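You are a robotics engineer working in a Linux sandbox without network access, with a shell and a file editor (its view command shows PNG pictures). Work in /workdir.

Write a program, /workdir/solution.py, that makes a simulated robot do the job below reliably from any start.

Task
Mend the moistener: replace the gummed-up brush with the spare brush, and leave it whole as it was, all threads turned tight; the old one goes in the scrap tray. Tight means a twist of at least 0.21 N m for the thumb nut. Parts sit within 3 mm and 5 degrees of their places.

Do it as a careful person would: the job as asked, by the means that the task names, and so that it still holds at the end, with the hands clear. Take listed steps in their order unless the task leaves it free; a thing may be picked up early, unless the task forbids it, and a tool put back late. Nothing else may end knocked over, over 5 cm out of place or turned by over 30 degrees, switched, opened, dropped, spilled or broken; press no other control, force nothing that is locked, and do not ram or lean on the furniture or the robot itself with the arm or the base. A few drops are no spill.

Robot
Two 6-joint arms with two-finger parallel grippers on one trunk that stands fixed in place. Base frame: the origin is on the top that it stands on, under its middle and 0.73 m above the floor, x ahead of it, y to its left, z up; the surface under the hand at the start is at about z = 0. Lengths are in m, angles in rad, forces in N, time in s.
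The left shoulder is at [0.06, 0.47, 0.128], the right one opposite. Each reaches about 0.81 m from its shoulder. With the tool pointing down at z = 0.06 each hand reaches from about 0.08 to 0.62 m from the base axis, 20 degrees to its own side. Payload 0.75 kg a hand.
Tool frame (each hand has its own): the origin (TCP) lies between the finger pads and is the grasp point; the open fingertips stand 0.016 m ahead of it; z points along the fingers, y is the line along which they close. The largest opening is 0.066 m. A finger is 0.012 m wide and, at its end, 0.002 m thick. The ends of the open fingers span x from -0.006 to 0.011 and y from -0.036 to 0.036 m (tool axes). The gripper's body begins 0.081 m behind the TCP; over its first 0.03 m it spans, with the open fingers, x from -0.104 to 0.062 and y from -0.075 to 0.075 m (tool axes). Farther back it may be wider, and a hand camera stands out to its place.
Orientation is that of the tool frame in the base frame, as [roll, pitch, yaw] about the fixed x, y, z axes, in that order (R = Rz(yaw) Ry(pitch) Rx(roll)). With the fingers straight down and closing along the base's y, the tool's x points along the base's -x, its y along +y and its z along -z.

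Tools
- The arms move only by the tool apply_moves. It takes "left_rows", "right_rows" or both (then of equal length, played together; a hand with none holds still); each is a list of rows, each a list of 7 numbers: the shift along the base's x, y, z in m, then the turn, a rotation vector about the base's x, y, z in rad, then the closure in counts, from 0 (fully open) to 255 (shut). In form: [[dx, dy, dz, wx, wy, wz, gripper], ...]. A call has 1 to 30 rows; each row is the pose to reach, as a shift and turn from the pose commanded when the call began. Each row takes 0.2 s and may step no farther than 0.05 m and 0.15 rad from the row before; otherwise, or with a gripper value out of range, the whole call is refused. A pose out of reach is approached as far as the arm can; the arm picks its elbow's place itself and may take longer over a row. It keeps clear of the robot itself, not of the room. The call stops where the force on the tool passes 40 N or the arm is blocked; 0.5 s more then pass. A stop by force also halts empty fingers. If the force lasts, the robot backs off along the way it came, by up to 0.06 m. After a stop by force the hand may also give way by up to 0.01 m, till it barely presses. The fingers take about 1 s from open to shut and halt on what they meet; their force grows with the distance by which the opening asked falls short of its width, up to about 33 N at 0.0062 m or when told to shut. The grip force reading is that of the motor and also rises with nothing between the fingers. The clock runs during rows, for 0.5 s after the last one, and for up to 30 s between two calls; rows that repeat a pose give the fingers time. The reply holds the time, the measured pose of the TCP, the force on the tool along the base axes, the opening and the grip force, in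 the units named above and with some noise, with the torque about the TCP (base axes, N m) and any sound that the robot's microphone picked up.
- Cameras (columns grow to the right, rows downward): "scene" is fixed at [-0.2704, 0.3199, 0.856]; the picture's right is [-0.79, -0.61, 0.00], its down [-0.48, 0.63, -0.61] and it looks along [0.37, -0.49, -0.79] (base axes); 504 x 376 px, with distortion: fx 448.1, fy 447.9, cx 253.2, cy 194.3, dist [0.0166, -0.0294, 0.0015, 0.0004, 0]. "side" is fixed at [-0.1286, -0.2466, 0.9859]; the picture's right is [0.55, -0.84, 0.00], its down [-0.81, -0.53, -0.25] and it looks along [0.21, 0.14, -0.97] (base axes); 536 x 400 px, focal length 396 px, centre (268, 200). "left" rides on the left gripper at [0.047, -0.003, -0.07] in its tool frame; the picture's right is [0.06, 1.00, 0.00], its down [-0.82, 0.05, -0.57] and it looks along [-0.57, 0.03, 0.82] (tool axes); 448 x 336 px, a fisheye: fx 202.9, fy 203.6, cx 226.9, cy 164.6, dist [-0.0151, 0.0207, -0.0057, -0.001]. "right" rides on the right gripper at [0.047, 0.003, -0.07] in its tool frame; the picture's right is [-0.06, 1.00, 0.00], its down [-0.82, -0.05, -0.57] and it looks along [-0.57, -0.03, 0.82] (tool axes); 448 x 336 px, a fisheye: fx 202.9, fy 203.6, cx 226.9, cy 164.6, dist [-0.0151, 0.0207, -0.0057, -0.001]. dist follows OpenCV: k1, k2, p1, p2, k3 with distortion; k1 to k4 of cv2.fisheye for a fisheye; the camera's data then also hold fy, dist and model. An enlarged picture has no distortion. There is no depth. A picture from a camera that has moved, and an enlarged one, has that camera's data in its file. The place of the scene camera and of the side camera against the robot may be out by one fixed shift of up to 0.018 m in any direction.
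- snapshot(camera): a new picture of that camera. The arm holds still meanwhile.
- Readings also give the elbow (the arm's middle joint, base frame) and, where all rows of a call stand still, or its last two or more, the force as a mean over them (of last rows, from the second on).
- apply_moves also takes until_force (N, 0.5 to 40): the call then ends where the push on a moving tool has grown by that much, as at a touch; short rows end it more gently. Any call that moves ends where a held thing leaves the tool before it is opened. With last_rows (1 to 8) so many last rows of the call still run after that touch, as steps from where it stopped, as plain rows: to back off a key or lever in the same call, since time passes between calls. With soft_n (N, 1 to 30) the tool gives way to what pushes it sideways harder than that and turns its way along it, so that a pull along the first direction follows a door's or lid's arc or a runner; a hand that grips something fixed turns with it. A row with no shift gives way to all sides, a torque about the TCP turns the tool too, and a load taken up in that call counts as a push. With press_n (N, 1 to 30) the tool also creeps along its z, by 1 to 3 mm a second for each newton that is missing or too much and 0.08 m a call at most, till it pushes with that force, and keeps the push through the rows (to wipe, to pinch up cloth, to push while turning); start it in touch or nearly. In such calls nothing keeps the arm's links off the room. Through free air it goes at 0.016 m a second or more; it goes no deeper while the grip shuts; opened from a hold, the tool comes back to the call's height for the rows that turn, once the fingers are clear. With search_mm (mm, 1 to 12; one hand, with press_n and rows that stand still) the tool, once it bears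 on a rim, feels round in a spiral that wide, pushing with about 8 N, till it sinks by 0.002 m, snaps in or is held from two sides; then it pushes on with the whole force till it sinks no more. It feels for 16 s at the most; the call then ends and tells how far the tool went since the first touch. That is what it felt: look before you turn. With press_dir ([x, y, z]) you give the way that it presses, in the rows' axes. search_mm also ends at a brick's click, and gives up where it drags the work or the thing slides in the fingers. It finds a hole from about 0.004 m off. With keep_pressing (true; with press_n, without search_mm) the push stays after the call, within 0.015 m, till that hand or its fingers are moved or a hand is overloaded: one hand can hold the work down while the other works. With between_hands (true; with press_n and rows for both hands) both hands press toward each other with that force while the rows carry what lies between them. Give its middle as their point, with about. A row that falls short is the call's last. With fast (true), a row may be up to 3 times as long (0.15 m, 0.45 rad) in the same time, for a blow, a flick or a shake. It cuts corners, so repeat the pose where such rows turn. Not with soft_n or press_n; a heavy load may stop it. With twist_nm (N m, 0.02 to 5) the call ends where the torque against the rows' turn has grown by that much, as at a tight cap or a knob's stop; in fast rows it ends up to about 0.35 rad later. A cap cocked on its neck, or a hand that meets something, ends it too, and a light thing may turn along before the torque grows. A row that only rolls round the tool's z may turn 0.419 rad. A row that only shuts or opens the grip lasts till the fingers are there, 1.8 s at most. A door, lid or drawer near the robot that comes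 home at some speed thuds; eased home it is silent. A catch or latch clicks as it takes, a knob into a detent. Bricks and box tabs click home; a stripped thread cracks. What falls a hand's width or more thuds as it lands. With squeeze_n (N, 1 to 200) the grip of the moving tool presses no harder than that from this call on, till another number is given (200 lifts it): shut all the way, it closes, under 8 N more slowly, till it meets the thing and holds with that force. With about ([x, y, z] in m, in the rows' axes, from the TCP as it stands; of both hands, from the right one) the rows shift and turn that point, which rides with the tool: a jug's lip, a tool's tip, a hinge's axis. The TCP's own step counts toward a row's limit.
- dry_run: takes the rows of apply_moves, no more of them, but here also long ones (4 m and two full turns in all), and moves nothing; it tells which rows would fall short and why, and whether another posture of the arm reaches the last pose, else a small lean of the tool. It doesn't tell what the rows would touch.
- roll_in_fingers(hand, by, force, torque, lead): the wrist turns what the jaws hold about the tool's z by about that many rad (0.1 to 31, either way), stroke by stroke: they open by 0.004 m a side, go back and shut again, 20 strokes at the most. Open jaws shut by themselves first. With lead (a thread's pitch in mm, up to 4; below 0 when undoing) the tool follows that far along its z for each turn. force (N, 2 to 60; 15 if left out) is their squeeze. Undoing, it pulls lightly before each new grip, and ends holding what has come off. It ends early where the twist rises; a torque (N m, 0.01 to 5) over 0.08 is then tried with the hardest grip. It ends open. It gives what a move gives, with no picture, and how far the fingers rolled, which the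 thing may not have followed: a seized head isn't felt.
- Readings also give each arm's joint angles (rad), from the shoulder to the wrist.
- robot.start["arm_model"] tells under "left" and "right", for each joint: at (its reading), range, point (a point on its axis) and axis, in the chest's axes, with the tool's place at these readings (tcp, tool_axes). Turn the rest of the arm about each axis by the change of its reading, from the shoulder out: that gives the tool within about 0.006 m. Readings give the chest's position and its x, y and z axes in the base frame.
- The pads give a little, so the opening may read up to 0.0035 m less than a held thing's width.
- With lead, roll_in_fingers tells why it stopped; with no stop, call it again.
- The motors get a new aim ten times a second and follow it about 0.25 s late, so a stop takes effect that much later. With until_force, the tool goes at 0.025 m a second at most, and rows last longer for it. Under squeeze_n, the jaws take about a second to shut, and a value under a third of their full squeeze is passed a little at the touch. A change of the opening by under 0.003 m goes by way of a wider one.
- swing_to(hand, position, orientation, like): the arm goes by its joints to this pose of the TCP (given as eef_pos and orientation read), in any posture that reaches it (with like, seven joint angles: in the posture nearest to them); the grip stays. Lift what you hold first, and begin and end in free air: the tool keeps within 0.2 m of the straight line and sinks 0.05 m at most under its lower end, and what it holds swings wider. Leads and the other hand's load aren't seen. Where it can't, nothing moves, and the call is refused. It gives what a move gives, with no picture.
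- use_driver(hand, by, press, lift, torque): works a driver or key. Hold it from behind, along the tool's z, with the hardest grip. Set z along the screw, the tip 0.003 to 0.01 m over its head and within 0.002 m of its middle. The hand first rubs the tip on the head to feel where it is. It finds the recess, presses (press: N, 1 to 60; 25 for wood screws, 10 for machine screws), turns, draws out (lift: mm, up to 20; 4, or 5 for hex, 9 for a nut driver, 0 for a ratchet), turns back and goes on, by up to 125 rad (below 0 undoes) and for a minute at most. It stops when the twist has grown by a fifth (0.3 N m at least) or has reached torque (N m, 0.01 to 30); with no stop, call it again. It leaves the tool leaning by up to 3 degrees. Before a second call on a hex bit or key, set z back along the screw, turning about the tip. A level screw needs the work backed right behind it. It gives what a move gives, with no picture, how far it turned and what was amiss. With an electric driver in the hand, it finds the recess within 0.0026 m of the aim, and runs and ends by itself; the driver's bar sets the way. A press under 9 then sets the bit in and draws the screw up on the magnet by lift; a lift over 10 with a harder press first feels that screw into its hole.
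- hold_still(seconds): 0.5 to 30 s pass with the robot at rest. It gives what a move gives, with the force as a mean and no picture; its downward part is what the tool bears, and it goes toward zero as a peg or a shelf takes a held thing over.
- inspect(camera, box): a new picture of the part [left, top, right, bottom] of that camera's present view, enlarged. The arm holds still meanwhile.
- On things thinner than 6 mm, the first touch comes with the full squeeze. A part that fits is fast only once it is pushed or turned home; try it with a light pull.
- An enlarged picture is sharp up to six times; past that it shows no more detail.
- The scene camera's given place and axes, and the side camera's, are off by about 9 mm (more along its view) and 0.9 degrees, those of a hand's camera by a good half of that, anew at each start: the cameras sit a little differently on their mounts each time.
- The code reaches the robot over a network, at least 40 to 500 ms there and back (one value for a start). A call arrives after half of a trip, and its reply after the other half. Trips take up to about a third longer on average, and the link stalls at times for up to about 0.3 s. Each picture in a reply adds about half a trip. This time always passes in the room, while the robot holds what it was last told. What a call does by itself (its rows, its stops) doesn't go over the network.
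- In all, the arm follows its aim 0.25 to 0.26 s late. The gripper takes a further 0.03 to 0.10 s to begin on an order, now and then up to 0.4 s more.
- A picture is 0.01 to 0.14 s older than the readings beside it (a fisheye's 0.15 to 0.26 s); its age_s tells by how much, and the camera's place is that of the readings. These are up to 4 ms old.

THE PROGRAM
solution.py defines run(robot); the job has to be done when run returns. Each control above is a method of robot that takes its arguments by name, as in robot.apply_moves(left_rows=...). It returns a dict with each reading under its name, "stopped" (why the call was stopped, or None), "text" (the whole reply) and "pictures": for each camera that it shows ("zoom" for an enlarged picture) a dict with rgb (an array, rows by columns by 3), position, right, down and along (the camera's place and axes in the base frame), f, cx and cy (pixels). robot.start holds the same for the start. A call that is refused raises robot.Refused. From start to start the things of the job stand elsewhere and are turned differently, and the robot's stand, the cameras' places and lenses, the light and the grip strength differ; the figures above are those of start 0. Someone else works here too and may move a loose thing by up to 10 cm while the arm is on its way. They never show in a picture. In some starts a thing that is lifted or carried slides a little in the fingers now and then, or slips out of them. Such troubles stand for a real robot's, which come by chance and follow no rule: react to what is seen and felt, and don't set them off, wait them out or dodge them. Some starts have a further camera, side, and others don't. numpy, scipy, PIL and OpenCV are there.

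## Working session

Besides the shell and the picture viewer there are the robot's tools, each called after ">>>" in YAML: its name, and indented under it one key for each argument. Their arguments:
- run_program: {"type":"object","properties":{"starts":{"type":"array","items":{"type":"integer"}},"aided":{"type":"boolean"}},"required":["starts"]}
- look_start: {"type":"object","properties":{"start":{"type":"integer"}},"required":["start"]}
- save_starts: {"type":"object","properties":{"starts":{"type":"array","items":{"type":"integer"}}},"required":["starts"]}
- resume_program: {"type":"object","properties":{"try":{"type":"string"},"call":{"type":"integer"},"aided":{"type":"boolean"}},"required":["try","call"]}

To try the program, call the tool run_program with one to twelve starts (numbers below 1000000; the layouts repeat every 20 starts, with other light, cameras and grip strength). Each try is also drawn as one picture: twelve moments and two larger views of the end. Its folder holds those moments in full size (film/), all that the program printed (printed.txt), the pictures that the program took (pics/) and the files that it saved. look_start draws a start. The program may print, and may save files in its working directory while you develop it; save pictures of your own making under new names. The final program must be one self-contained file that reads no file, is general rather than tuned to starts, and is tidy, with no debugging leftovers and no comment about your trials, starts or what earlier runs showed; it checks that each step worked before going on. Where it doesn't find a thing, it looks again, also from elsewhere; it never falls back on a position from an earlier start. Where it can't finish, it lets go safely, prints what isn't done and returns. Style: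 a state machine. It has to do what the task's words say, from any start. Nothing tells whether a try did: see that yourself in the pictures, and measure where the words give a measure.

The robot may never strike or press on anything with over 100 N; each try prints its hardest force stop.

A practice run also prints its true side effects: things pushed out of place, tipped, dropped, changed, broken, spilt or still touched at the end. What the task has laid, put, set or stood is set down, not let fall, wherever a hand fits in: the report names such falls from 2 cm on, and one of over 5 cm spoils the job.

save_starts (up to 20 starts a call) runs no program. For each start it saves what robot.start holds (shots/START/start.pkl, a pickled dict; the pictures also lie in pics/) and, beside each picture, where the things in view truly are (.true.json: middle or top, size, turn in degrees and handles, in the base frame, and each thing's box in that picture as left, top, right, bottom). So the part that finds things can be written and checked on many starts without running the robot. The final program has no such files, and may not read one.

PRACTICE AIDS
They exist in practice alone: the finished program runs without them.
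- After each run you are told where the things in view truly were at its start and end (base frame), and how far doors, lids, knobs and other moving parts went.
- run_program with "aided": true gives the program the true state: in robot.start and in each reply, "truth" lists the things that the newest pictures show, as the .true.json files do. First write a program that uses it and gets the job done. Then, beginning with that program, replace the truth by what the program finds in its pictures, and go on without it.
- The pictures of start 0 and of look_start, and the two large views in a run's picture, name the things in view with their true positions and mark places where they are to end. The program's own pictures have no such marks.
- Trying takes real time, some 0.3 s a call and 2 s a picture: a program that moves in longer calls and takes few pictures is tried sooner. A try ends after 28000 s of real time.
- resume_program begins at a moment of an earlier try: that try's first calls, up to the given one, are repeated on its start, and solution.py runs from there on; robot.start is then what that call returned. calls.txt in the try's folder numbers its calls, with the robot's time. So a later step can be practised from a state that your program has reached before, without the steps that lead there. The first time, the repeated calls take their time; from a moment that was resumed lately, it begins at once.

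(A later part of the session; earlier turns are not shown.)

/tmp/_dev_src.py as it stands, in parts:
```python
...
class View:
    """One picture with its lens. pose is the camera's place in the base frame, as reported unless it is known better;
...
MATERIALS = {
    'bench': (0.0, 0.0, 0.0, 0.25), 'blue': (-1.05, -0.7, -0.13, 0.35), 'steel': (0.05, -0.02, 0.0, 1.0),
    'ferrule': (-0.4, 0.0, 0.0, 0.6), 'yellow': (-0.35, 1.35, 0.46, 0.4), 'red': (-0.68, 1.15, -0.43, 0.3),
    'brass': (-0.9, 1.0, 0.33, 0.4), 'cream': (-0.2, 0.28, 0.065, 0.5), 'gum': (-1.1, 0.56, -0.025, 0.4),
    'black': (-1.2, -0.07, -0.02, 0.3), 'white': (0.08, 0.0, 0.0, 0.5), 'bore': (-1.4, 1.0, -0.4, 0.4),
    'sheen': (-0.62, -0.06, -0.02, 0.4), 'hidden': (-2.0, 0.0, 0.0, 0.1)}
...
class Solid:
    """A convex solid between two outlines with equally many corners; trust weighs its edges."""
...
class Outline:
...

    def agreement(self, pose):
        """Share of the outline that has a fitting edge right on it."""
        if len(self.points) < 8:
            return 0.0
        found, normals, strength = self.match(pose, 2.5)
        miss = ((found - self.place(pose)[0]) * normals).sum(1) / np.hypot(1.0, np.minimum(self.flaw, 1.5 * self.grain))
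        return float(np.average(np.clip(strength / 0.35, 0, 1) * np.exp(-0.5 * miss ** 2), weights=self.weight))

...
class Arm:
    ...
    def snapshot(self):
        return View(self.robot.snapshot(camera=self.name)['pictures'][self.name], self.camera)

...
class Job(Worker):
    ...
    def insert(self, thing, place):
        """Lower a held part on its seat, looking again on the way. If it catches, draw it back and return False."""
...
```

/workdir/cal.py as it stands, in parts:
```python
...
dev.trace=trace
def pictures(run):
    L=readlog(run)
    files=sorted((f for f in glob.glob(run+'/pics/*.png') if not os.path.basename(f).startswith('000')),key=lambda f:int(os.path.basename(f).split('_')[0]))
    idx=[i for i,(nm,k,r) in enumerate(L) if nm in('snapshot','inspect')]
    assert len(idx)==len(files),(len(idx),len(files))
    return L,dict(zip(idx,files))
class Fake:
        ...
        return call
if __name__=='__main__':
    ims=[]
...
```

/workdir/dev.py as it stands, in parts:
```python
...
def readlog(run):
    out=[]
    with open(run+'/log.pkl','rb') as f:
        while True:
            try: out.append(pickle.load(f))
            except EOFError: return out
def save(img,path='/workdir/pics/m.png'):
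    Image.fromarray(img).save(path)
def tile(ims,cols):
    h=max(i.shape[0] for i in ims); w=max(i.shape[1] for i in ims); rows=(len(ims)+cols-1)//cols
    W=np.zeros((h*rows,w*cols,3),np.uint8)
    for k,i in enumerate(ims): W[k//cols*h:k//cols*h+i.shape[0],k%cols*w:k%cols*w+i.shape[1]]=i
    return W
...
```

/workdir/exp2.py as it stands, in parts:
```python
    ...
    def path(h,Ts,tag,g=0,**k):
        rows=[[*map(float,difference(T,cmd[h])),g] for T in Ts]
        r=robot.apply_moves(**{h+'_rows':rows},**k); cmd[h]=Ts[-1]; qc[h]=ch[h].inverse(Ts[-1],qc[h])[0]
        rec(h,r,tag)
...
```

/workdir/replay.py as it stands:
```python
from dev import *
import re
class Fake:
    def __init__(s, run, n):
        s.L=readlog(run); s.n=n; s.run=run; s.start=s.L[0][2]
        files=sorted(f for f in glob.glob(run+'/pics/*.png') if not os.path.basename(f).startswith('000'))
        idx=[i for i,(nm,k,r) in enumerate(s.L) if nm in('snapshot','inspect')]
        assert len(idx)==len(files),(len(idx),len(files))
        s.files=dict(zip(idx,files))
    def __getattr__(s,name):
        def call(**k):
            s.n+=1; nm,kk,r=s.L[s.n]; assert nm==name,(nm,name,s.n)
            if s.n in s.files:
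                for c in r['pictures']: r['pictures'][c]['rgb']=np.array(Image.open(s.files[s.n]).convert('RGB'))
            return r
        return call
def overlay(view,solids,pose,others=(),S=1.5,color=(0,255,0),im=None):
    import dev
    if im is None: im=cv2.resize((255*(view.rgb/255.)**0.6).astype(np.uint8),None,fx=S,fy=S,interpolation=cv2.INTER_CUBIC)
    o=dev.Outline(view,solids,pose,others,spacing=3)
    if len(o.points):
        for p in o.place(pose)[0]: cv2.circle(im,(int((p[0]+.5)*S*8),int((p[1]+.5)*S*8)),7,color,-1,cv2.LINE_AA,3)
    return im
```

View /workdir/runs/017_start2/film.png

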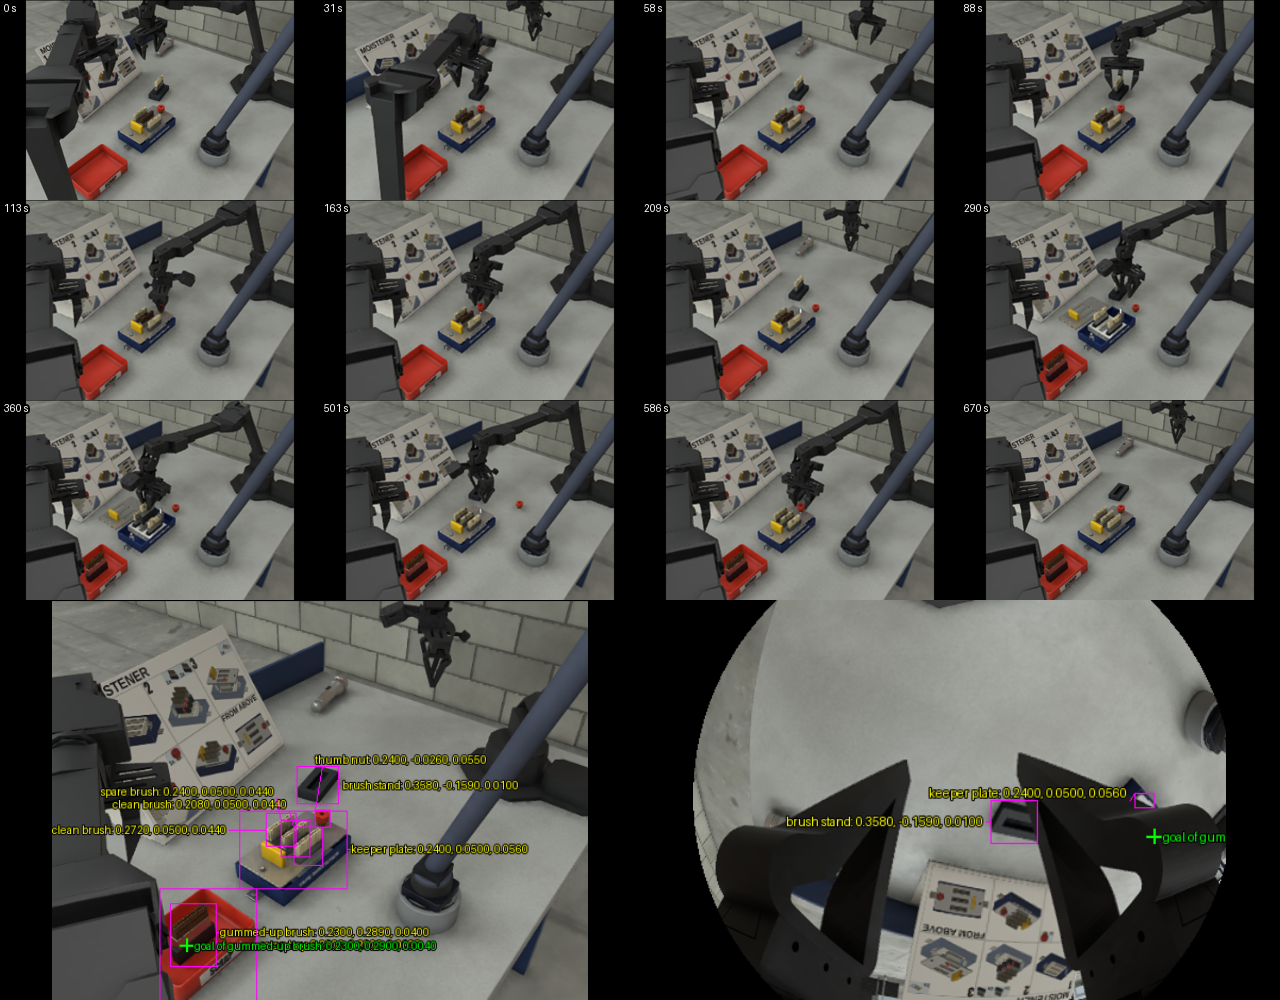

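>>> run_program:
  starts: [3,5,8,9,10,11,12,13,16,17,18,19]
  aided: true

```text
start 3: the program ran to its end; ended at 639 s after 495 calls; force stops 0; side effects: none; picture: runs/018_start3/film.png
truly, at the start (base frame, m): clean brush middle [0.208, 0.0, 0.044], turned -90.0 degrees; spare brush middle [0.296, -0.219, 0.042], turned -89.0 degrees; clean brush middle [0.272, 0.0, 0.044], turned -90.0 degrees; keeper plate middle [0.24, 0.0, 0.056], turned -90.0 degrees; thumb nut middle [0.24, -0.076, 0.055], turned -90.0 degrees; gummed-up brush middle [0.24, 0.0, 0.044], turned -90.0 degrees; wet scrap top [0.23, 0.24, 0.004], turned -90.0 degrees; leaflet middle [0.485, -0.096, 0.133], turned -79.0 degrees; brush stand middle [0.296, -0.219, 0.01], turned -89.0 degrees; scrap tray middle [0.23, 0.24, 0.02], turned -90.0 degrees
truly, at the end (base frame, m): clean brush middle [0.208, 0.0, 0.044], turned -90.0 degrees; spare brush middle [0.24, -0.001, 0.044], turned -90.0 degrees; clean brush middle [0.272, 0.0, 0.044], turned -90.0 degrees; keeper plate middle [0.241, -0.001, 0.056], turned -90.0 degrees; thumb nut middle [0.24, -0.076, 0.055], turned -97.0 degrees; gummed-up brush middle [0.228, 0.238, 0.04], turned -90.0 degrees; wet scrap top [0.23, 0.24, 0.004], turned -90.0 degrees; scrap tray middle [0.23, 0.24, 0.02], turned -90.0 degrees; brush stand middle [0.296, -0.219, 0.01], turned -89.0 degrees; leaflet middle [0.485, -0.107, 0.133], turned -78.0 degrees
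The moistener is mended.
calls 495 real 911 {}

start 5: the program ran to its end; ended at 679 s after 502 calls; force stops 0; side effects: none; picture: runs/018_start5/film.png
truly, at the start (base frame, m): clean brush middle [0.208, 0.05, 0.044], turned -90.0 degrees; spare brush middle [0.203, -0.16, 0.042], turned -51.0 degrees; clean brush middle [0.272, 0.05, 0.044], turned -90.0 degrees; keeper plate middle [0.24, 0.05, 0.056], turned -90.0 degrees; thumb nut middle [0.24, -0.026, 0.055], turned -90.0 degrees; gummed-up brush middle [0.24, 0.05, 0.044], turned -90.0 degrees; wet scrap top [0.23, 0.29, 0.004], turned -90.0 degrees; scrap tray middle [0.23, 0.29, 0.02], turned -90.0 degrees; brush stand middle [0.203, -0.16, 0.01], turned -51.0 degrees; leaflet middle [0.534, 0.045, 0.133], turned -94.0 degrees
truly, at the end (base frame, m): clean brush middle [0.209, 0.05, 0.044], turned -90.0 degrees; spare brush middle [0.24, 0.05, 0.044], turned -90.0 degrees; clean brush middle [0.272, 0.05, 0.044], turned -90.0 degrees; keeper plate middle [0.241, 0.051, 0.056], turned -90.0 degrees; thumb nut middle [0.24, -0.026, 0.055], turned -116.0 degrees; gummed-up brush middle [0.23, 0.29, 0.04], turned -90.0 degrees; wet scrap top [0.23, 0.29, 0.004], turned -90.0 degrees; scrap tray middle [0.23, 0.29, 0.02], turned -90.0 degrees; brush stand middle [0.203, -0.16, 0.01], turned -51.0 degrees; torch middle [0.6, -0.5, 0.022], turned -78.0 degrees
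The moistener is mended.
calls 502 real 917 {}

start 8: the program ran to its end; ended at 602 s after 518 calls; force stops 0; side effects: none; picture: runs/018_start8/film.png
truly, at the start (base frame, m): clean brush middle [0.258, -0.05, 0.044], turned -90.0 degrees; spare brush middle [0.143, -0.182, 0.042], turned -88.0 degrees; clean brush middle [0.322, -0.05, 0.044], turned -90.0 degrees; keeper plate middle [0.29, -0.05, 0.056], turned -90.0 degrees; thumb nut middle [0.29, -0.126, 0.055], turned -90.0 degrees; gummed-up brush middle [0.29, -0.05, 0.044], turned -90.0 degrees; wet scrap top [0.28, 0.19, 0.004], turned -90.0 degrees; leaflet middle [0.496, 0.064, 0.133], turned -85.0 degrees; scrap tray middle [0.28, 0.19, 0.02], turned -90.0 degrees; brush stand middle [0.143, -0.182, 0.01], turned -88.0 degrees
truly, at the end (base frame, m): clean brush middle [0.258, -0.05, 0.044], turned -90.0 degrees; spare brush middle [0.29, -0.051, 0.044], turned -90.0 degrees; clean brush middle [0.322, -0.05, 0.044], turned -90.0 degrees; keeper plate middle [0.291, -0.05, 0.056], turned -90.0 degrees; thumb nut middle [0.29, -0.126, 0.055], turned -96.0 degrees; gummed-up brush middle [0.279, 0.184, 0.04], turned -90.0 degrees; wet scrap top [0.28, 0.19, 0.004], turned -90.0 degrees; scrap tray middle [0.28, 0.19, 0.02], turned -90.0 degrees; brush stand middle [0.143, -0.183, 0.01], turned -88.0 degrees; leaflet middle [0.496, 0.064, 0.133], turned -85.0 degrees
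Setback in seat: the keeper plate is not where it was.
The moistener is mended.
calls 518 real 904 {('seat', 'keeper plate'): 2}

start 9: the program ran to its end; ended at 637 s after 507 calls; force stops 0; side effects: none; picture: runs/018_start9/film.png
truly, at the start (base frame, m): clean brush middle [0.158, -0.1, 0.044], turned -90.0 degrees; spare brush middle [0.057, -0.248, 0.042], turned -121.0 degrees; clean brush middle [0.222, -0.1, 0.044], turned -90.0 degrees; keeper plate middle [0.19, -0.1, 0.056], turned -90.0 degrees; thumb nut middle [0.19, -0.176, 0.055], turned -90.0 degrees; gummed-up brush middle [0.19, -0.1, 0.044], turned -90.0 degrees; wet scrap top [0.18, 0.14, 0.004], turned -90.0 degrees; torch middle [0.55, -0.65, 0.022], turned -78.0 degrees; scrap tray middle [0.18, 0.14, 0.02], turned -90.0 degrees
truly, at the end (base frame, m): clean brush middle [0.158, -0.1, 0.044], turned -90.0 degrees; spare brush middle [0.19, -0.1, 0.044], turned -90.0 degrees; clean brush middle [0.222, -0.1, 0.044], turned -90.0 degrees; keeper plate middle [0.19, -0.101, 0.056], turned -90.0 degrees; thumb nut middle [0.19, -0.176, 0.055], turned -100.0 degrees; gummed-up brush middle [0.18, 0.131, 0.04], turned -89.0 degrees; wet scrap top [0.18, 0.14, 0.004], turned -90.0 degrees; brush stand middle [0.057, -0.248, 0.01], turned -121.0 degrees; scrap tray middle [0.18, 0.14, 0.02], turned -90.0 degrees; leaflet middle [0.466, -0.015, 0.133], turned -75.0 degrees
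The moistener is mended.
calls 507 real 923 {}

start 10: the program ran to its end; ended at 799 s after 538 calls; force stops 0; side effects: none; picture: runs/018_start10/film.png
truly, at the start (base frame, m): clean brush middle [0.158, -0.1, 0.044], turned -90.0 degrees; spare brush middle [0.186, -0.348, 0.042], turned -93.0 degrees; clean brush middle [0.222, -0.1, 0.044], turned -90.0 degrees; keeper plate middle [0.19, -0.1, 0.056], turned -90.0 degrees; thumb nut middle [0.19, -0.176, 0.055], turned -90.0 degrees; gummed-up brush middle [0.19, -0.1, 0.044], turned -90.0 degrees; wet scrap top [0.18, 0.14, 0.004], turned -90.0 degrees; brush stand middle [0.186, -0.348, 0.01], turned -93.0 degrees; torch middle [0.55, -0.65, 0.022], turned -78.0 degrees; leaflet middle [0.415, -0.13, 0.133], turned -102.0 degrees
truly, at the end (base frame, m): clean brush middle [0.158, -0.1, 0.044], turned -90.0 degrees; spare brush middle [0.19, -0.101, 0.044], turned -90.0 degrees; clean brush middle [0.222, -0.1, 0.044], turned -90.0 degrees; keeper plate middle [0.191, -0.101, 0.056], turned -90.0 degrees; thumb nut middle [0.19, -0.176, 0.055], turned -84.0 degrees; gummed-up brush middle [0.18, 0.14, 0.04], turned -90.0 degrees; wet scrap top [0.18, 0.14, 0.004], turned -90.0 degrees; brush stand middle [0.187, -0.348, 0.01], turned -93.0 degrees; scrap tray middle [0.18, 0.14, 0.02], turned -90.0 degrees; leaflet middle [0.415, -0.13, 0.133], turned -102.0 degrees
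The moistener is mended.
calls 538 real 1084 {}

start 11: the program ran to its end; ended at 808 s after 508 calls; force stops 0; side effects: none; picture: runs/018_start11/film.png
truly, at the start (base frame, m): clean brush middle [0.258, 0.05, 0.044], turned -90.0 degrees; spare brush middle [0.414, -0.087, 0.042], turned -104.0 degrees; clean brush middle [0.322, 0.05, 0.044], turned -90.0 degrees; keeper plate middle [0.29, 0.05, 0.056], turned -90.0 degrees; thumb nut middle [0.29, -0.026, 0.055], turned -90.0 degrees; gummed-up brush middle [0.29, 0.05, 0.044], turned -90.0 degrees; wet scrap top [0.28, 0.29, 0.004], turned -90.0 degrees; brush stand middle [0.414, -0.087, 0.01], turned -104.0 degrees; scrap tray middle [0.28, 0.29, 0.02], turned -90.0 degrees; leaflet middle [0.633, 0.087, 0.133], turned -103.0 degrees
truly, at the end (base frame, m): clean brush middle [0.258, 0.05, 0.044], turned -90.0 degrees; spare brush middle [0.29, 0.049, 0.044], turned -90.0 degrees; clean brush middle [0.322, 0.05, 0.044], turned -90.0 degrees; keeper plate middle [0.29, 0.05, 0.056], turned -90.0 degrees; thumb nut middle [0.29, -0.026, 0.055], turned -119.0 degrees; gummed-up brush middle [0.281, 0.287, 0.04], turned -90.0 degrees; wet scrap top [0.28, 0.29, 0.004], turned -90.0 degrees; scrap tray middle [0.28, 0.29, 0.02], turned -90.0 degrees; brush stand middle [0.414, -0.087, 0.01], turned -104.0 degrees
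The moistener is mended.
calls 508 real 1066 {}

start 12: the program ran to its end; ended at 624 s after 518 calls; force stops 0; side effects: none; picture: runs/018_start12/film.png
truly, at the start (base frame, m): clean brush middle [0.208, 0.05, 0.044], turned -90.0 degrees; spare brush middle [0.128, -0.17, 0.042], turned -59.0 degrees; clean brush middle [0.272, 0.05, 0.044], turned -90.0 degrees; keeper plate middle [0.24, 0.05, 0.056], turned -90.0 degrees; thumb nut middle [0.24, -0.026, 0.055], turned -90.0 degrees; gummed-up brush middle [0.24, 0.05, 0.044], turned -90.0 degrees; wet scrap top [0.23, 0.29, 0.004], turned -90.0 degrees; leaflet middle [0.525, -0.024, 0.133], turned -91.0 degrees; scrap tray middle [0.23, 0.29, 0.02], turned -90.0 degrees; brush stand middle [0.128, -0.17, 0.01], turned -59.0 degrees
truly, at the end (base frame, m): clean brush middle [0.208, 0.049, 0.044], turned -90.0 degrees; spare brush middle [0.24, 0.049, 0.044], turned -90.0 degrees; clean brush middle [0.272, 0.05, 0.044], turned -90.0 degrees; keeper plate middle [0.239, 0.05, 0.056], turned -90.0 degrees; thumb nut middle [0.24, -0.026, 0.055], turned -141.0 degrees; gummed-up brush middle [0.231, 0.288, 0.04], turned -89.0 degrees; wet scrap top [0.23, 0.29, 0.004], turned -90.0 degrees; scrap tray middle [0.23, 0.29, 0.02], turned -90.0 degrees; brush stand middle [0.127, -0.17, 0.01], turned -59.0 degrees; torch middle [0.6, -0.5, 0.022], turned -78.0 degrees
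The moistener is mended.
calls 518 real 868 {}

start 13: the program ran to its end; ended at 585 s after 492 calls; force stops 0; side effects: none; picture: runs/018_start13/film.png
truly, at the start (base frame, m): clean brush middle [0.208, -0.05, 0.044], turned -90.0 degrees; spare brush middle [0.328, -0.235, 0.042], turned -122.0 degrees; clean brush middle [0.272, -0.05, 0.044], turned -90.0 degrees; keeper plate middle [0.24, -0.05, 0.056], turned -90.0 degrees; thumb nut middle [0.24, -0.126, 0.055], turned -90.0 degrees; gummed-up brush middle [0.24, -0.05, 0.044], turned -90.0 degrees; wet scrap top [0.23, 0.19, 0.004], turned -90.0 degrees; brush stand middle [0.328, -0.235, 0.01], turned -122.0 degrees; leaflet middle [0.509, 0.074, 0.133], turned -88.0 degrees; scrap tray middle [0.23, 0.19, 0.02], turned -90.0 degrees
truly, at the end (base frame, m): clean brush middle [0.208, -0.05, 0.044], turned -90.0 degrees; spare brush middle [0.24, -0.051, 0.044], turned -90.0 degrees; clean brush middle [0.272, -0.05, 0.044], turned -90.0 degrees; keeper plate middle [0.24, -0.051, 0.056], turned -90.0 degrees; thumb nut middle [0.24, -0.126, 0.055], turned -111.0 degrees; gummed-up brush middle [0.232, 0.19, 0.04], turned -89.0 degrees; wet scrap top [0.23, 0.19, 0.004], turned -90.0 degrees; brush stand middle [0.328, -0.235, 0.01], turned -122.0 degrees; scrap tray middle [0.23, 0.19, 0.02], turned -90.0 degrees; leaflet middle [0.509, 0.074, 0.133], turned -88.0 degrees
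The moistener is mended.
calls 492 real 830 {}

start 16: the program ran to its end; ended at 702 s after 570 calls; force stops 0; side effects: none; picture: runs/018_start16/film.png
truly, at the start (base frame, m): clean brush middle [0.258, 0.0, 0.044], turned -90.0 degrees; spare brush middle [0.353, -0.229, 0.042], turned -89.0 degrees; clean brush middle [0.322, 0.0, 0.044], turned -90.0 degrees; keeper plate middle [0.29, 0.0, 0.056], turned -90.0 degrees; thumb nut middle [0.29, -0.076, 0.055], turned -90.0 degrees; gummed-up brush middle [0.29, 0.0, 0.044], turned -90.0 degrees; wet scrap top [0.28, 0.24, 0.004], turned -90.0 degrees; brush stand middle [0.353, -0.229, 0.01], turned -89.0 degrees; scrap tray middle [0.28, 0.24, 0.02], turned -90.0 degrees; leaflet middle [0.573, -0.017, 0.133], turned -98.0 degrees
truly, at the end (base frame, m): clean brush middle [0.258, 0.0, 0.044], turned -90.0 degrees; spare brush middle [0.29, 0.0, 0.044], turned -90.0 degrees; clean brush middle [0.322, 0.0, 0.044], turned -90.0 degrees; keeper plate middle [0.291, -0.001, 0.056], turned -90.0 degrees; thumb nut middle [0.29, -0.076, 0.055], turned -63.0 degrees; gummed-up brush middle [0.281, 0.239, 0.04], turned -90.0 degrees; wet scrap top [0.28, 0.24, 0.004], turned -90.0 degrees; scrap tray middle [0.28, 0.24, 0.02], turned -90.0 degrees; brush stand middle [0.353, -0.229, 0.01], turned -89.0 degrees
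Setback in seat: the fingers missed the thumb nut.
The moistener is mended.
calls 570 real 1011 {('seat', 'thumb nut'): 2}

start 17: the program ran to its end; ended at 695 s after 544 calls; force stops 0; side effects: none; picture: runs/018_start17/film.png
truly, at the start (base frame, m): clean brush middle [0.258, 0.0, 0.044], turned -90.0 degrees; spare brush middle [0.308, -0.21, 0.042], turned -66.0 degrees; clean brush middle [0.322, 0.0, 0.044], turned -90.0 degrees; keeper plate middle [0.29, 0.0, 0.056], turned -90.0 degrees; thumb nut middle [0.29, -0.076, 0.055], turned -90.0 degrees; gummed-up brush middle [0.29, 0.0, 0.044], turned -90.0 degrees; wet scrap top [0.28, 0.24, 0.004], turned -90.0 degrees; brush stand middle [0.308, -0.21, 0.01], turned -66.0 degrees; scrap tray middle [0.28, 0.24, 0.02], turned -90.0 degrees; leaflet middle [0.603, 0.013, 0.133], turned -107.0 degrees
truly, at the end (base frame, m): clean brush middle [0.258, 0.0, 0.044], turned -90.0 degrees; spare brush middle [0.29, 0.0, 0.044], turned -90.0 degrees; clean brush middle [0.322, 0.0, 0.044], turned -90.0 degrees; keeper plate middle [0.29, -0.001, 0.056], turned -90.0 degrees; thumb nut middle [0.29, -0.076, 0.055], turned -154.0 degrees; gummed-up brush middle [0.28, 0.238, 0.04], turned -89.0 degrees; wet scrap top [0.28, 0.24, 0.004], turned -90.0 degrees; scrap tray middle [0.28, 0.24, 0.02], turned -90.0 degrees; brush stand middle [0.308, -0.211, 0.01], turned -66.0 degrees
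The moistener is mended.
calls 544 real 984 {}

start 18: the program ran to its end; ended at 820 s after 609 calls; force stops 1, the hardest at 43 N; side effects: none; picture: runs/018_start18/film.png
truly, at the start (base frame, m): clean brush middle [0.208, 0.05, 0.044], turned -90.0 degrees; spare brush middle [0.294, -0.211, 0.042], turned -74.0 degrees; clean brush middle [0.272, 0.05, 0.044], turned -90.0 degrees; keeper plate middle [0.24, 0.05, 0.056], turned -90.0 degrees; thumb nut middle [0.24, -0.026, 0.055], turned -90.0 degrees; gummed-up brush middle [0.24, 0.05, 0.044], turned -90.0 degrees; wet scrap top [0.23, 0.29, 0.004], turned -90.0 degrees; leaflet middle [0.442, 0.114, 0.133], turned -94.0 degrees; brush stand middle [0.294, -0.211, 0.01], turned -74.0 degrees; scrap tray middle [0.23, 0.29, 0.02], turned -90.0 degrees
truly, at the end (base frame, m): clean brush middle [0.208, 0.049, 0.044], turned -90.0 degrees; spare brush middle [0.24, 0.049, 0.044], turned -90.0 degrees; clean brush middle [0.272, 0.05, 0.044], turned -90.0 degrees; keeper plate middle [0.239, 0.05, 0.056], turned -90.0 degrees; thumb nut middle [0.24, -0.026, 0.055], turned -101.0 degrees; gummed-up brush middle [0.23, 0.288, 0.04], turned -90.0 degrees; wet scrap top [0.23, 0.29, 0.004], turned -90.0 degrees; scrap tray middle [0.23, 0.29, 0.02], turned -90.0 degrees; brush stand middle [0.294, -0.211, 0.01], turned -74.0 degrees; leaflet middle [0.442, 0.114, 0.133], turned -94.0 degrees
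Setback in seat: the fingers missed the keeper plate.
Setback in seat: the fingers missed the thumb nut.
The moistener is mended.
calls 609 real 1177 {('seat', 'keeper plate'): 2, ('seat', 'thumb nut'): 2}

start 19: the program ran to its end; ended at 719 s after 501 calls; force stops 0; side effects: none; picture: runs/018_start19/film.png
truly, at the start (base frame, m): clean brush middle [0.258, 0.0, 0.044], turned -90.0 degrees; spare brush middle [0.288, -0.233, 0.042], turned -68.0 degrees; clean brush middle [0.322, 0.0, 0.044], turned -90.0 degrees; keeper plate middle [0.29, 0.0, 0.056], turned -90.0 degrees; thumb nut middle [0.29, -0.076, 0.055], turned -90.0 degrees; gummed-up brush middle [0.29, 0.0, 0.044], turned -90.0 degrees; wet scrap top [0.28, 0.24, 0.004], turned -90.0 degrees; brush stand middle [0.288, -0.233, 0.01], turned -68.0 degrees; leaflet middle [0.521, -0.066, 0.133], turned -99.0 degrees; scrap tray middle [0.28, 0.24, 0.02], turned -90.0 degrees
truly, at the end (base frame, m): clean brush middle [0.258, 0.0, 0.044], turned -90.0 degrees; spare brush middle [0.29, -0.001, 0.044], turned -90.0 degrees; clean brush middle [0.322, 0.0, 0.044], turned -90.0 degrees; keeper plate middle [0.291, 0.0, 0.056], turned -90.0 degrees; thumb nut middle [0.29, -0.076, 0.055], turned -97.0 degrees; gummed-up brush middle [0.282, 0.237, 0.04], turned -90.0 degrees; wet scrap top [0.28, 0.24, 0.004], turned -90.0 degrees; scrap tray middle [0.28, 0.24, 0.02], turned -90.0 degrees; brush stand middle [0.288, -0.233, 0.01], turned -68.0 degrees; leaflet middle [0.521, -0.066, 0.133], turned -99.0 degrees
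The moistener is mended.
calls 501 real 952 {}
```

```bash
cd /workdir && awk '/== seat_plate/,/== tighten/' runs/018_start18/trace.txt | cut -c1-190 | head -120
```

```text
294 == seat_plate real 576 cpu 57
294 chose keeper plate left 1 0.578 [0.241 0.053 0.038] 0.0206 0
302 saw moistener 0.65 [ 3.1 -0.   0.8] [ -11.4 -139.3   -0.2]
307 saw keeper plate 0.485 [10.5  1.1  0.8] [-7.7 33.6 -5.1]
310 saw keeper plate 0.475 [ 4.9 -0.1  4. ] [-8.6  2.2  4.5]
312 feel 33.9 29.2 [ 0.9 -1.   0.3] [-2.   9.9  0.9] 
313 feel 30.9 25.2 [ 2.2 -3.4  1.1] [-0.1  2.1  3. ] 
314 feel 20.6 21.2 [ 0.2  1.2 -0.4] [-2.6 17.2 -0.3] 
315 feel 19.9 16.6 [-0.14  -0.641  0.219] [-2.1 15.8  4.4] 
316 feel 19.3 12.6 [ 0.8 -3.3  1.1] [-1.6  5.9  8. ] 
317 feel 18.1 8.6 [ 1.3 -4.4  1.4] [-2.9 15.3 11.2] 
320 == search_plate real 618 cpu 60
327 candidate keeper plate 0.925 [ 0.119 -0.131  0.018] -1.55 0.00781
331 confirm keeper plate 0.833 [ 0.119 -0.13   0.019] -1.55 0.00645 [(np.float64(1.17), np.float64(0.01)), (np.float64(1.17), np.float64(0.01)), (np.float64(1.15), np.float64(0.01)), (np.flo
331      truth [0.114, -0.132, 0.018] -180 0
331 == seat_plate real 661 cpu 74
331 chose keeper plate left 1 0.959 [0.241 0.053 0.038] 0.0206 0
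337 saw moistener 0.825 [ 3.5  5.1 -6.5] [ 29.1 120.9  18.9]
342 saw keeper plate 0.688 [-10.8  -0.5  -0.4] [27.2 30.4 -9.2]
345 saw keeper plate 0.656 [ 0.595 -0.215  0.357] [-3.3 -1.4  0. ]
350 feel 34.6 30.8 [-1.1 -1.6  0.5] [-1.4  2.7  2.3] 
351 feel 31.5 26.8 [ 1.1 -1.6  0.4] [-0.8  3.7  2.2] 
352 feel 23.2 22.8 [ 0.3  1.9 -0.5] [ 0.3 -1.4  4.6] 
353 feel 18.5 18.8 [-1.1  0.1 -0. ] [-0.9  8.3  1.6] 
354 feel 15.7 14.5 [-0.5 -1.1  0.3] [ 1.7 -2.7  4.6] 
355 feel 8.79 10.5 [-0.1  1.1 -0.3] [-3.8 17.6  0.3] 
356 feel 5.76 4.79 [-0.076  0.609 -0.165] [-1.7 12.7  1.6] 
357 feel -0.953 0.794 [ 0.2  1.5 -0.4] [-2.8 17.1  0.2] 
358 took keeper plate 0.0115 [-1.1 -0.2 -1.1] [ 0.4 -4.2  0.6]
359 feel 11.8 6 [0.202 0.176 0.   ] [  3.9 -18.4  -3.9] 
360 feel 7.78 0 [-0.2  1.6  0. ] [ 0.8  0.2 -7.4] 
361 feel -0.122 -6 [-0.06   0.778  0.   ] [ 1.7 -1.3 -8.8] 
365 saw keeper plate 0.623 [-0.802  0.231  0.446] [ 3.  -9.4  7.8]
369 feel 2.82 1.99 [0.3 1.4 0. ] [-0.3 -0.8  1.4] 
370 feel -2.09 0 [0.611 0.647 0.   ] [-0.4  1.7  1.6] 
372 saw moistener 0.602 [2.1 0.1 0.5] [ 1.9 -5.3 -2.7]
374 saw keeper plate 0.763 [ 0.9 -0.1 -1.2] [ 3.6 -9.1 -6. ]
379 feel 21.8 21.9 [-0.5 -1.   0. ] [-0.3  0.   3.2] 
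380 feel 18 17.8 [-0.964  0.048  0.   ] [ 0.1 -0.1  3.6] 
381 feel 13.9 13.8 [-0.812 -0.851  0.   ] [-0.3 -0.7  3.2] 
382 feel 10.2 9.76 [-0.186 -0.971  0.   ] [-0.2 -1.6  2.4] 
383 feel 6.65 5.76 [ 0.013 -0.799  0.   ] [-0.1 -1.3  3.1] 
384 feel 2.31 1.76 [0.827 0.196 0.   ] [ 0.5 -1.3  3.3] 
385 feel -0.413 0 [-0.141  0.445  0.   ] [ 0.8 -3.8  2.4] 
387 saw moistener 0.71 [ 0.729 -0.459  0.166] [-0.464  0.875  0.933]
389 saw keeper plate 0.843 [ 0.003 -0.254  0.187] [-9.8  3.1  0.1]
391 feel 30.4 30.9 [0.3 1.2 0. ] [-1.3  2.9  0.7] 
392 feel 27.7 26.4 [0.1 1.2 0. ] [-1.6  4.5  3. ] 
393 feel 25.8 22.4 [-0.4 -1.2  0. ] [-2.  -0.2 13.5] 
394 feel 24.6 18.4 [-0.5 -1.3  0. ] [-2.9 -1.6 14.4] 
397 saw keeper plate 0.807 [ 0.079  0.105 -0.154] [ 25.  -13.9   0.1]
397 inserted [ -1.   -1.3  16.5 -32.7 -22.3 -10.5]
400 feel 1.41 0.218 [-0.103  0.878  0.   ] [ 1.3 -3.8  2.1] 
401 feel -1.7 0 [-0.018  0.152  0.   ] [-1.6  6.5 -1.4] 
403 saw moistener 0.545 [-3.4 -0.8  1.2] [  9.6 -30.4  -5.7]
405 saw keeper plate 0.757 [-0.014  0.172 -0.422] [ 3.5 -3.4  0.2]
408 feel 24 23 [ 0.331 -0.572  0.   ] [-0.3 -1.5  3.4] 
409 feel 19.3 19 [0.189 0.824 0.   ] [0.4 0.5 3.3] 
410 feel 14.8 15 [ 0.619 -0.222  0.   ] [ 0.  -1.6  3.3] 
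411 feel 8.31 10.8 [-0.417  0.561  0.   ] [-0.2 -2.1  3. ] 
412 feel 7 4.31 [ 0.123 -0.35   0.   ] [0.  0.4 3.3] 
413 feel 0.305 0.308 [ 0.335 -0.145  0.   ] [-0.1 -0.1  3. ] 
415 saw moistener 0.748 [-0.1  1.8 -0.8] [-0.4 13.2  8.9]
417 saw keeper plate 0.836 [ 0.019 -0.078  0.34 ] [-9.3  1.  -0.5]
421 feel 29.9 30 [ 0.033 -0.094  0.   ] [ 1.2 -0.4  1.7] 
422 feel 26.5 25.9 [0.039 0.12  0.   ] [ 1.4 -1.1  4. ] 
423 feel 21.9 21.9 [0.049 0.155 0.   ] [ 0.2 -0.9  3.2] 
424 feel 17.8 17.9 [ 0.095 -0.098  0.   ] [1.  0.  3.2] 
425 feel 15 13.8 [0.895 0.11  0.   ] [ 2.8 -2.6  4.2] 
426 feel 10.8 9.79 [0.618 0.14  0.   ] [ 2.1 -0.5  2.5] 
427 feel 7.97 5.79 [ 0.959 -0.561  0.   ] [ 3.2 -0.4  8.2] 
428 feel 6.57 1.79 [ 1.  -0.7  0. ] [ 1.9  2.  20.3] 
431 saw keeper plate 0.783 [-1.3  0.   0.6] [-3.7 26.9 -2.9]
431 inserted [ 1.9 -0.6 -1.4 -4.3 22.7 -2.7]
435 saw moistener 0.851 [ 0.2 -0.1 -1.5] [-1.5 12.8 -0.9]
437 saw keeper plate 0.793 [-0.2  0.2 -1. ] [ 0.4 17.3 -3. ]
437 == seat_nut real 818 cpu 81
437 chose thumb nut right 0 0.00771 [ 0.242 -0.023  0.05 ] 1.07 0
445 saw moistener 0.745 [-0.489 -0.939  0.002] [ -2.2 -10.6  -2.6]
449 saw thumb nut 0.722 [-0.2  1.1  0.3] [ 3.9 -5.  20.6]
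452 saw thumb nut 0.734 [0.422 0.498 0.916] [ 3.6  1.6 -3.8]
457 feel 32.2 32.3 [ 0.5 -1.2 -0. ] [1.8 0.3 4.5] 
458 feel 28 28.2 [-0.122 -0.581 -0.006] [0.9 0.3 4.5] 
459 feel 23.9 24 [-0.2  1.1  0. ] [-0.2  1.2  4.7] 
460 feel 19.9 19.9 [-0.516 -0.011 -0.004] [-0.1  0.9  5.3] 
461 feel 15.5 15.9 [-0.594 -0.558 -0.01 ] [-1.5 -0.1  4.9] 
462 feel 12.2 11.5 [0.807 0.956 0.015] [-0.6  0.8  4.4] 
463 feel 7.12 7.48 [ 0.836 -0.058  0.006] [0.3 1.7 5.4] 
464 feel 3.31 3.12 [ 0.304 -0.137  0.001] [1.8 0.6 5. ] 
465 feel -0.223 0 [-0.044 -0.926 -0.009] [-1.2 -1.9  4. ] 
468 == search_nut real 871 cpu 86
471 candidate thumb nut 0.927 [ 0.174 -0.094  0.009] -0.128 0.0364
475 confirm thumb nut 0.563 [ 0.177 -0.092  0.006] -0.011 0.0127 [(np.float64(0.97), np.float64(0.01)), (np.float64(0.92), np.float64(0.1)), (np.float64(0.87), np.float64(0.15)), (np.float64
475      truth [0.172, -0.095, 0.013] -71 0
475 == seat_nut real 904 cpu 99
475 chose thumb nut right 0 0.0121 [ 0.242 -0.023  0.05 ] 1.07 0
479 saw moistener 0.739 [-0.044  0.287  0.097] [ 2.8  3.5 -0. ]
483 saw thumb nut 0.739 [-1.1  1.4  5.9] [ 20.   10.1 -99.3]
486 saw thumb nut 0.727 [0.043 0.717 0.248] [0.5 0.8 1.2]
488 feel 31.3 29.8 [0.6 1.9 0.1] [0.5 1.1 4.5] 
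489 feel 25.1 25.8 [-0.009 -0.539 -0.018] [0.4 0.9 5.3] 
490 feel 20 21.1 [-0.237 -0.829 -0.026] [-1.1 -1.   4.4] 
491 feel 17 16 [ 0.162 -0.086 -0.004] [-0.2  0.7  4.3] 
492 feel 11.4 12 [0.146 0.621 0.02 ] [1.7 2.7 4.4] 
493 feel 8.41 7.38 [0.281 0.1   0.002] [1.  1.6 5.5] 
494 feel 2.57 3.38 [ 0.176 -0.176 -0.007] [1.1 2.  5.2] 
495 feel -1.19 0 [-0.2 -1.3 -0. ] [-2.5 -9.9  0.9] 
496 took thumb nut 0.0261 [-0.3  0.4 -1. ] [-2.9 -5.6 -2.4]
497 feel 6.67 6 [0.036 0.361 0.   ] [-0.6 -0.3 -7.4] 
498 feel -0.886 0 [-0.053  0.664  0.   ] [-0.9  0.6 -8. ] 
501 saw thumb nut 0.789 [-1.  -0.3  0.1] [-0.4  2.1 -0.2]
506 saw moistener 0.701 [-0.272 -0.459  0.869] [-4.1  4.6  0.9]
508 saw thumb nut 0.8 [-0.021 -0.004  0.087] [-1.   1.4 -0. ]
509 feel 16.7 15.2 [0.777 0.032 0.   ] [0.4 2.2 5.3] 
510 feel 10.4 11.2 [-0.363 -0.801  0.   ] [1.2 1.5 4.3] 
511 feel 7.32 6.42 [-0.169  0.488  0.   ] [-0.1  1.5  4.3] 
512 feel 2.84 2.42 [0.7 1.3 0. ] [1.4 2.8 3.7] 
513 feel -0.177 0 [0.47  0.088 0.   ] [0.8 4.5 4.3] 
516 saw moistener 0.704 [0.032 0.684 0.008] [ 3.8 -8.4 -4.8]
518 saw thumb nut 0.806 [-0.021 -0.005  0.057] [-0.8  1.4 -0. ]
```

View /workdir/runs/018_start18/film.png

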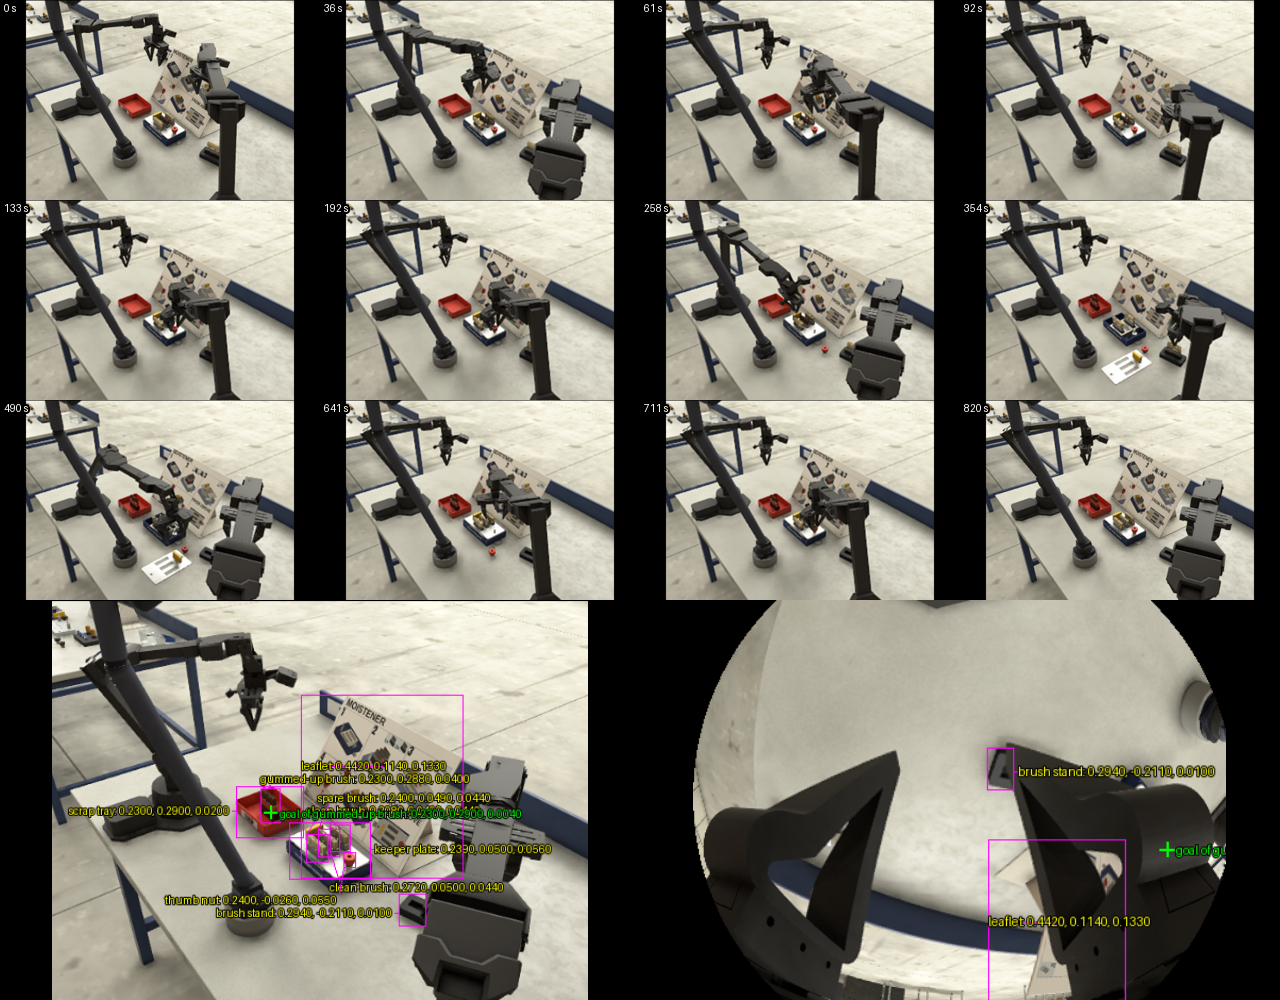

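```bash
cd /workdir && cat > vm.py <<'EOF'
from cal import *
import dev
def meas(run):
    out=[]
    with open(run+'/meas.pkl','rb') as f:
        while True:
            try: out.append(pickle.load(f))
            except EOFError: return out
def unpack(p): return [Solid(*np.split(c.astype(float),2),list(MATERIALS)[m],t) for c,m,t in p]
_R={}
def views_of(run,m):
    R=_R.setdefault(run,None) or Fake(run,0); _R[run]=R
    R.n=m['n']-m['nviews']; w=View(R.snapshot()['pictures'][m['arm']],m['camera'])
    return [w]+[View(R.inspect()['pictures']['zoom'],m['camera'],w) for _ in range(m['nviews']-1)]
def show(run,m,S=1.15):
    sol=unpack(m['solids']); sc=[(unpack(s),p) for s,p in m['scene']]; ims=[]
    for v in views_of(run,m)[:2]:
        im=overlay(v,sol,m['prior'],sc,S,(255,0,255)); im=overlay(v,sol,m['pose'],sc,S,im=im)
        cv2.putText(im,'%s %d %.2f'%(run[-8:],m['n'],m['agreement']),(5,15),0,0.5,(255,255,0)); ims.append(im)
    return ims
if __name__=='__main__':
    run=sys.argv[1]; M={m['n']:m for m in meas(run)}
    ims=[i for n in sys.argv[2:] for i in show(run,M[int(n)],1.5)]
    save(tile(ims,2))
EOF
python3 vm.py runs/018_start18 302 307; grep -n -i -E "stopped|force" runs/018_start18/calls.txt | head; python3 - <<'EOF'
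import sys; sys.path.insert(0,'/workdir')
from dev import *
for run in sorted(glob.glob('/workdir/runs/01[78]_*')):
    L=readlog(run)
    for i,(nm,k,r) in enumerate(L):
        if r.get('stopped') and 'torque grew' not in r['stopped']: print(run[-10:],i,r['stopped'][:150])
        if r.get('sound') or 'sound' in r.get('text',''): print(run[-10:],i,[l for l in r['text'].split('\n') if 'sound' in l])
EOF
```

```text
18_start18 215 stopped in row 1 (left hand): the force on the tool passed its limit at 43 N (the readings are from after the stop); the commanded pose is now the mea
```

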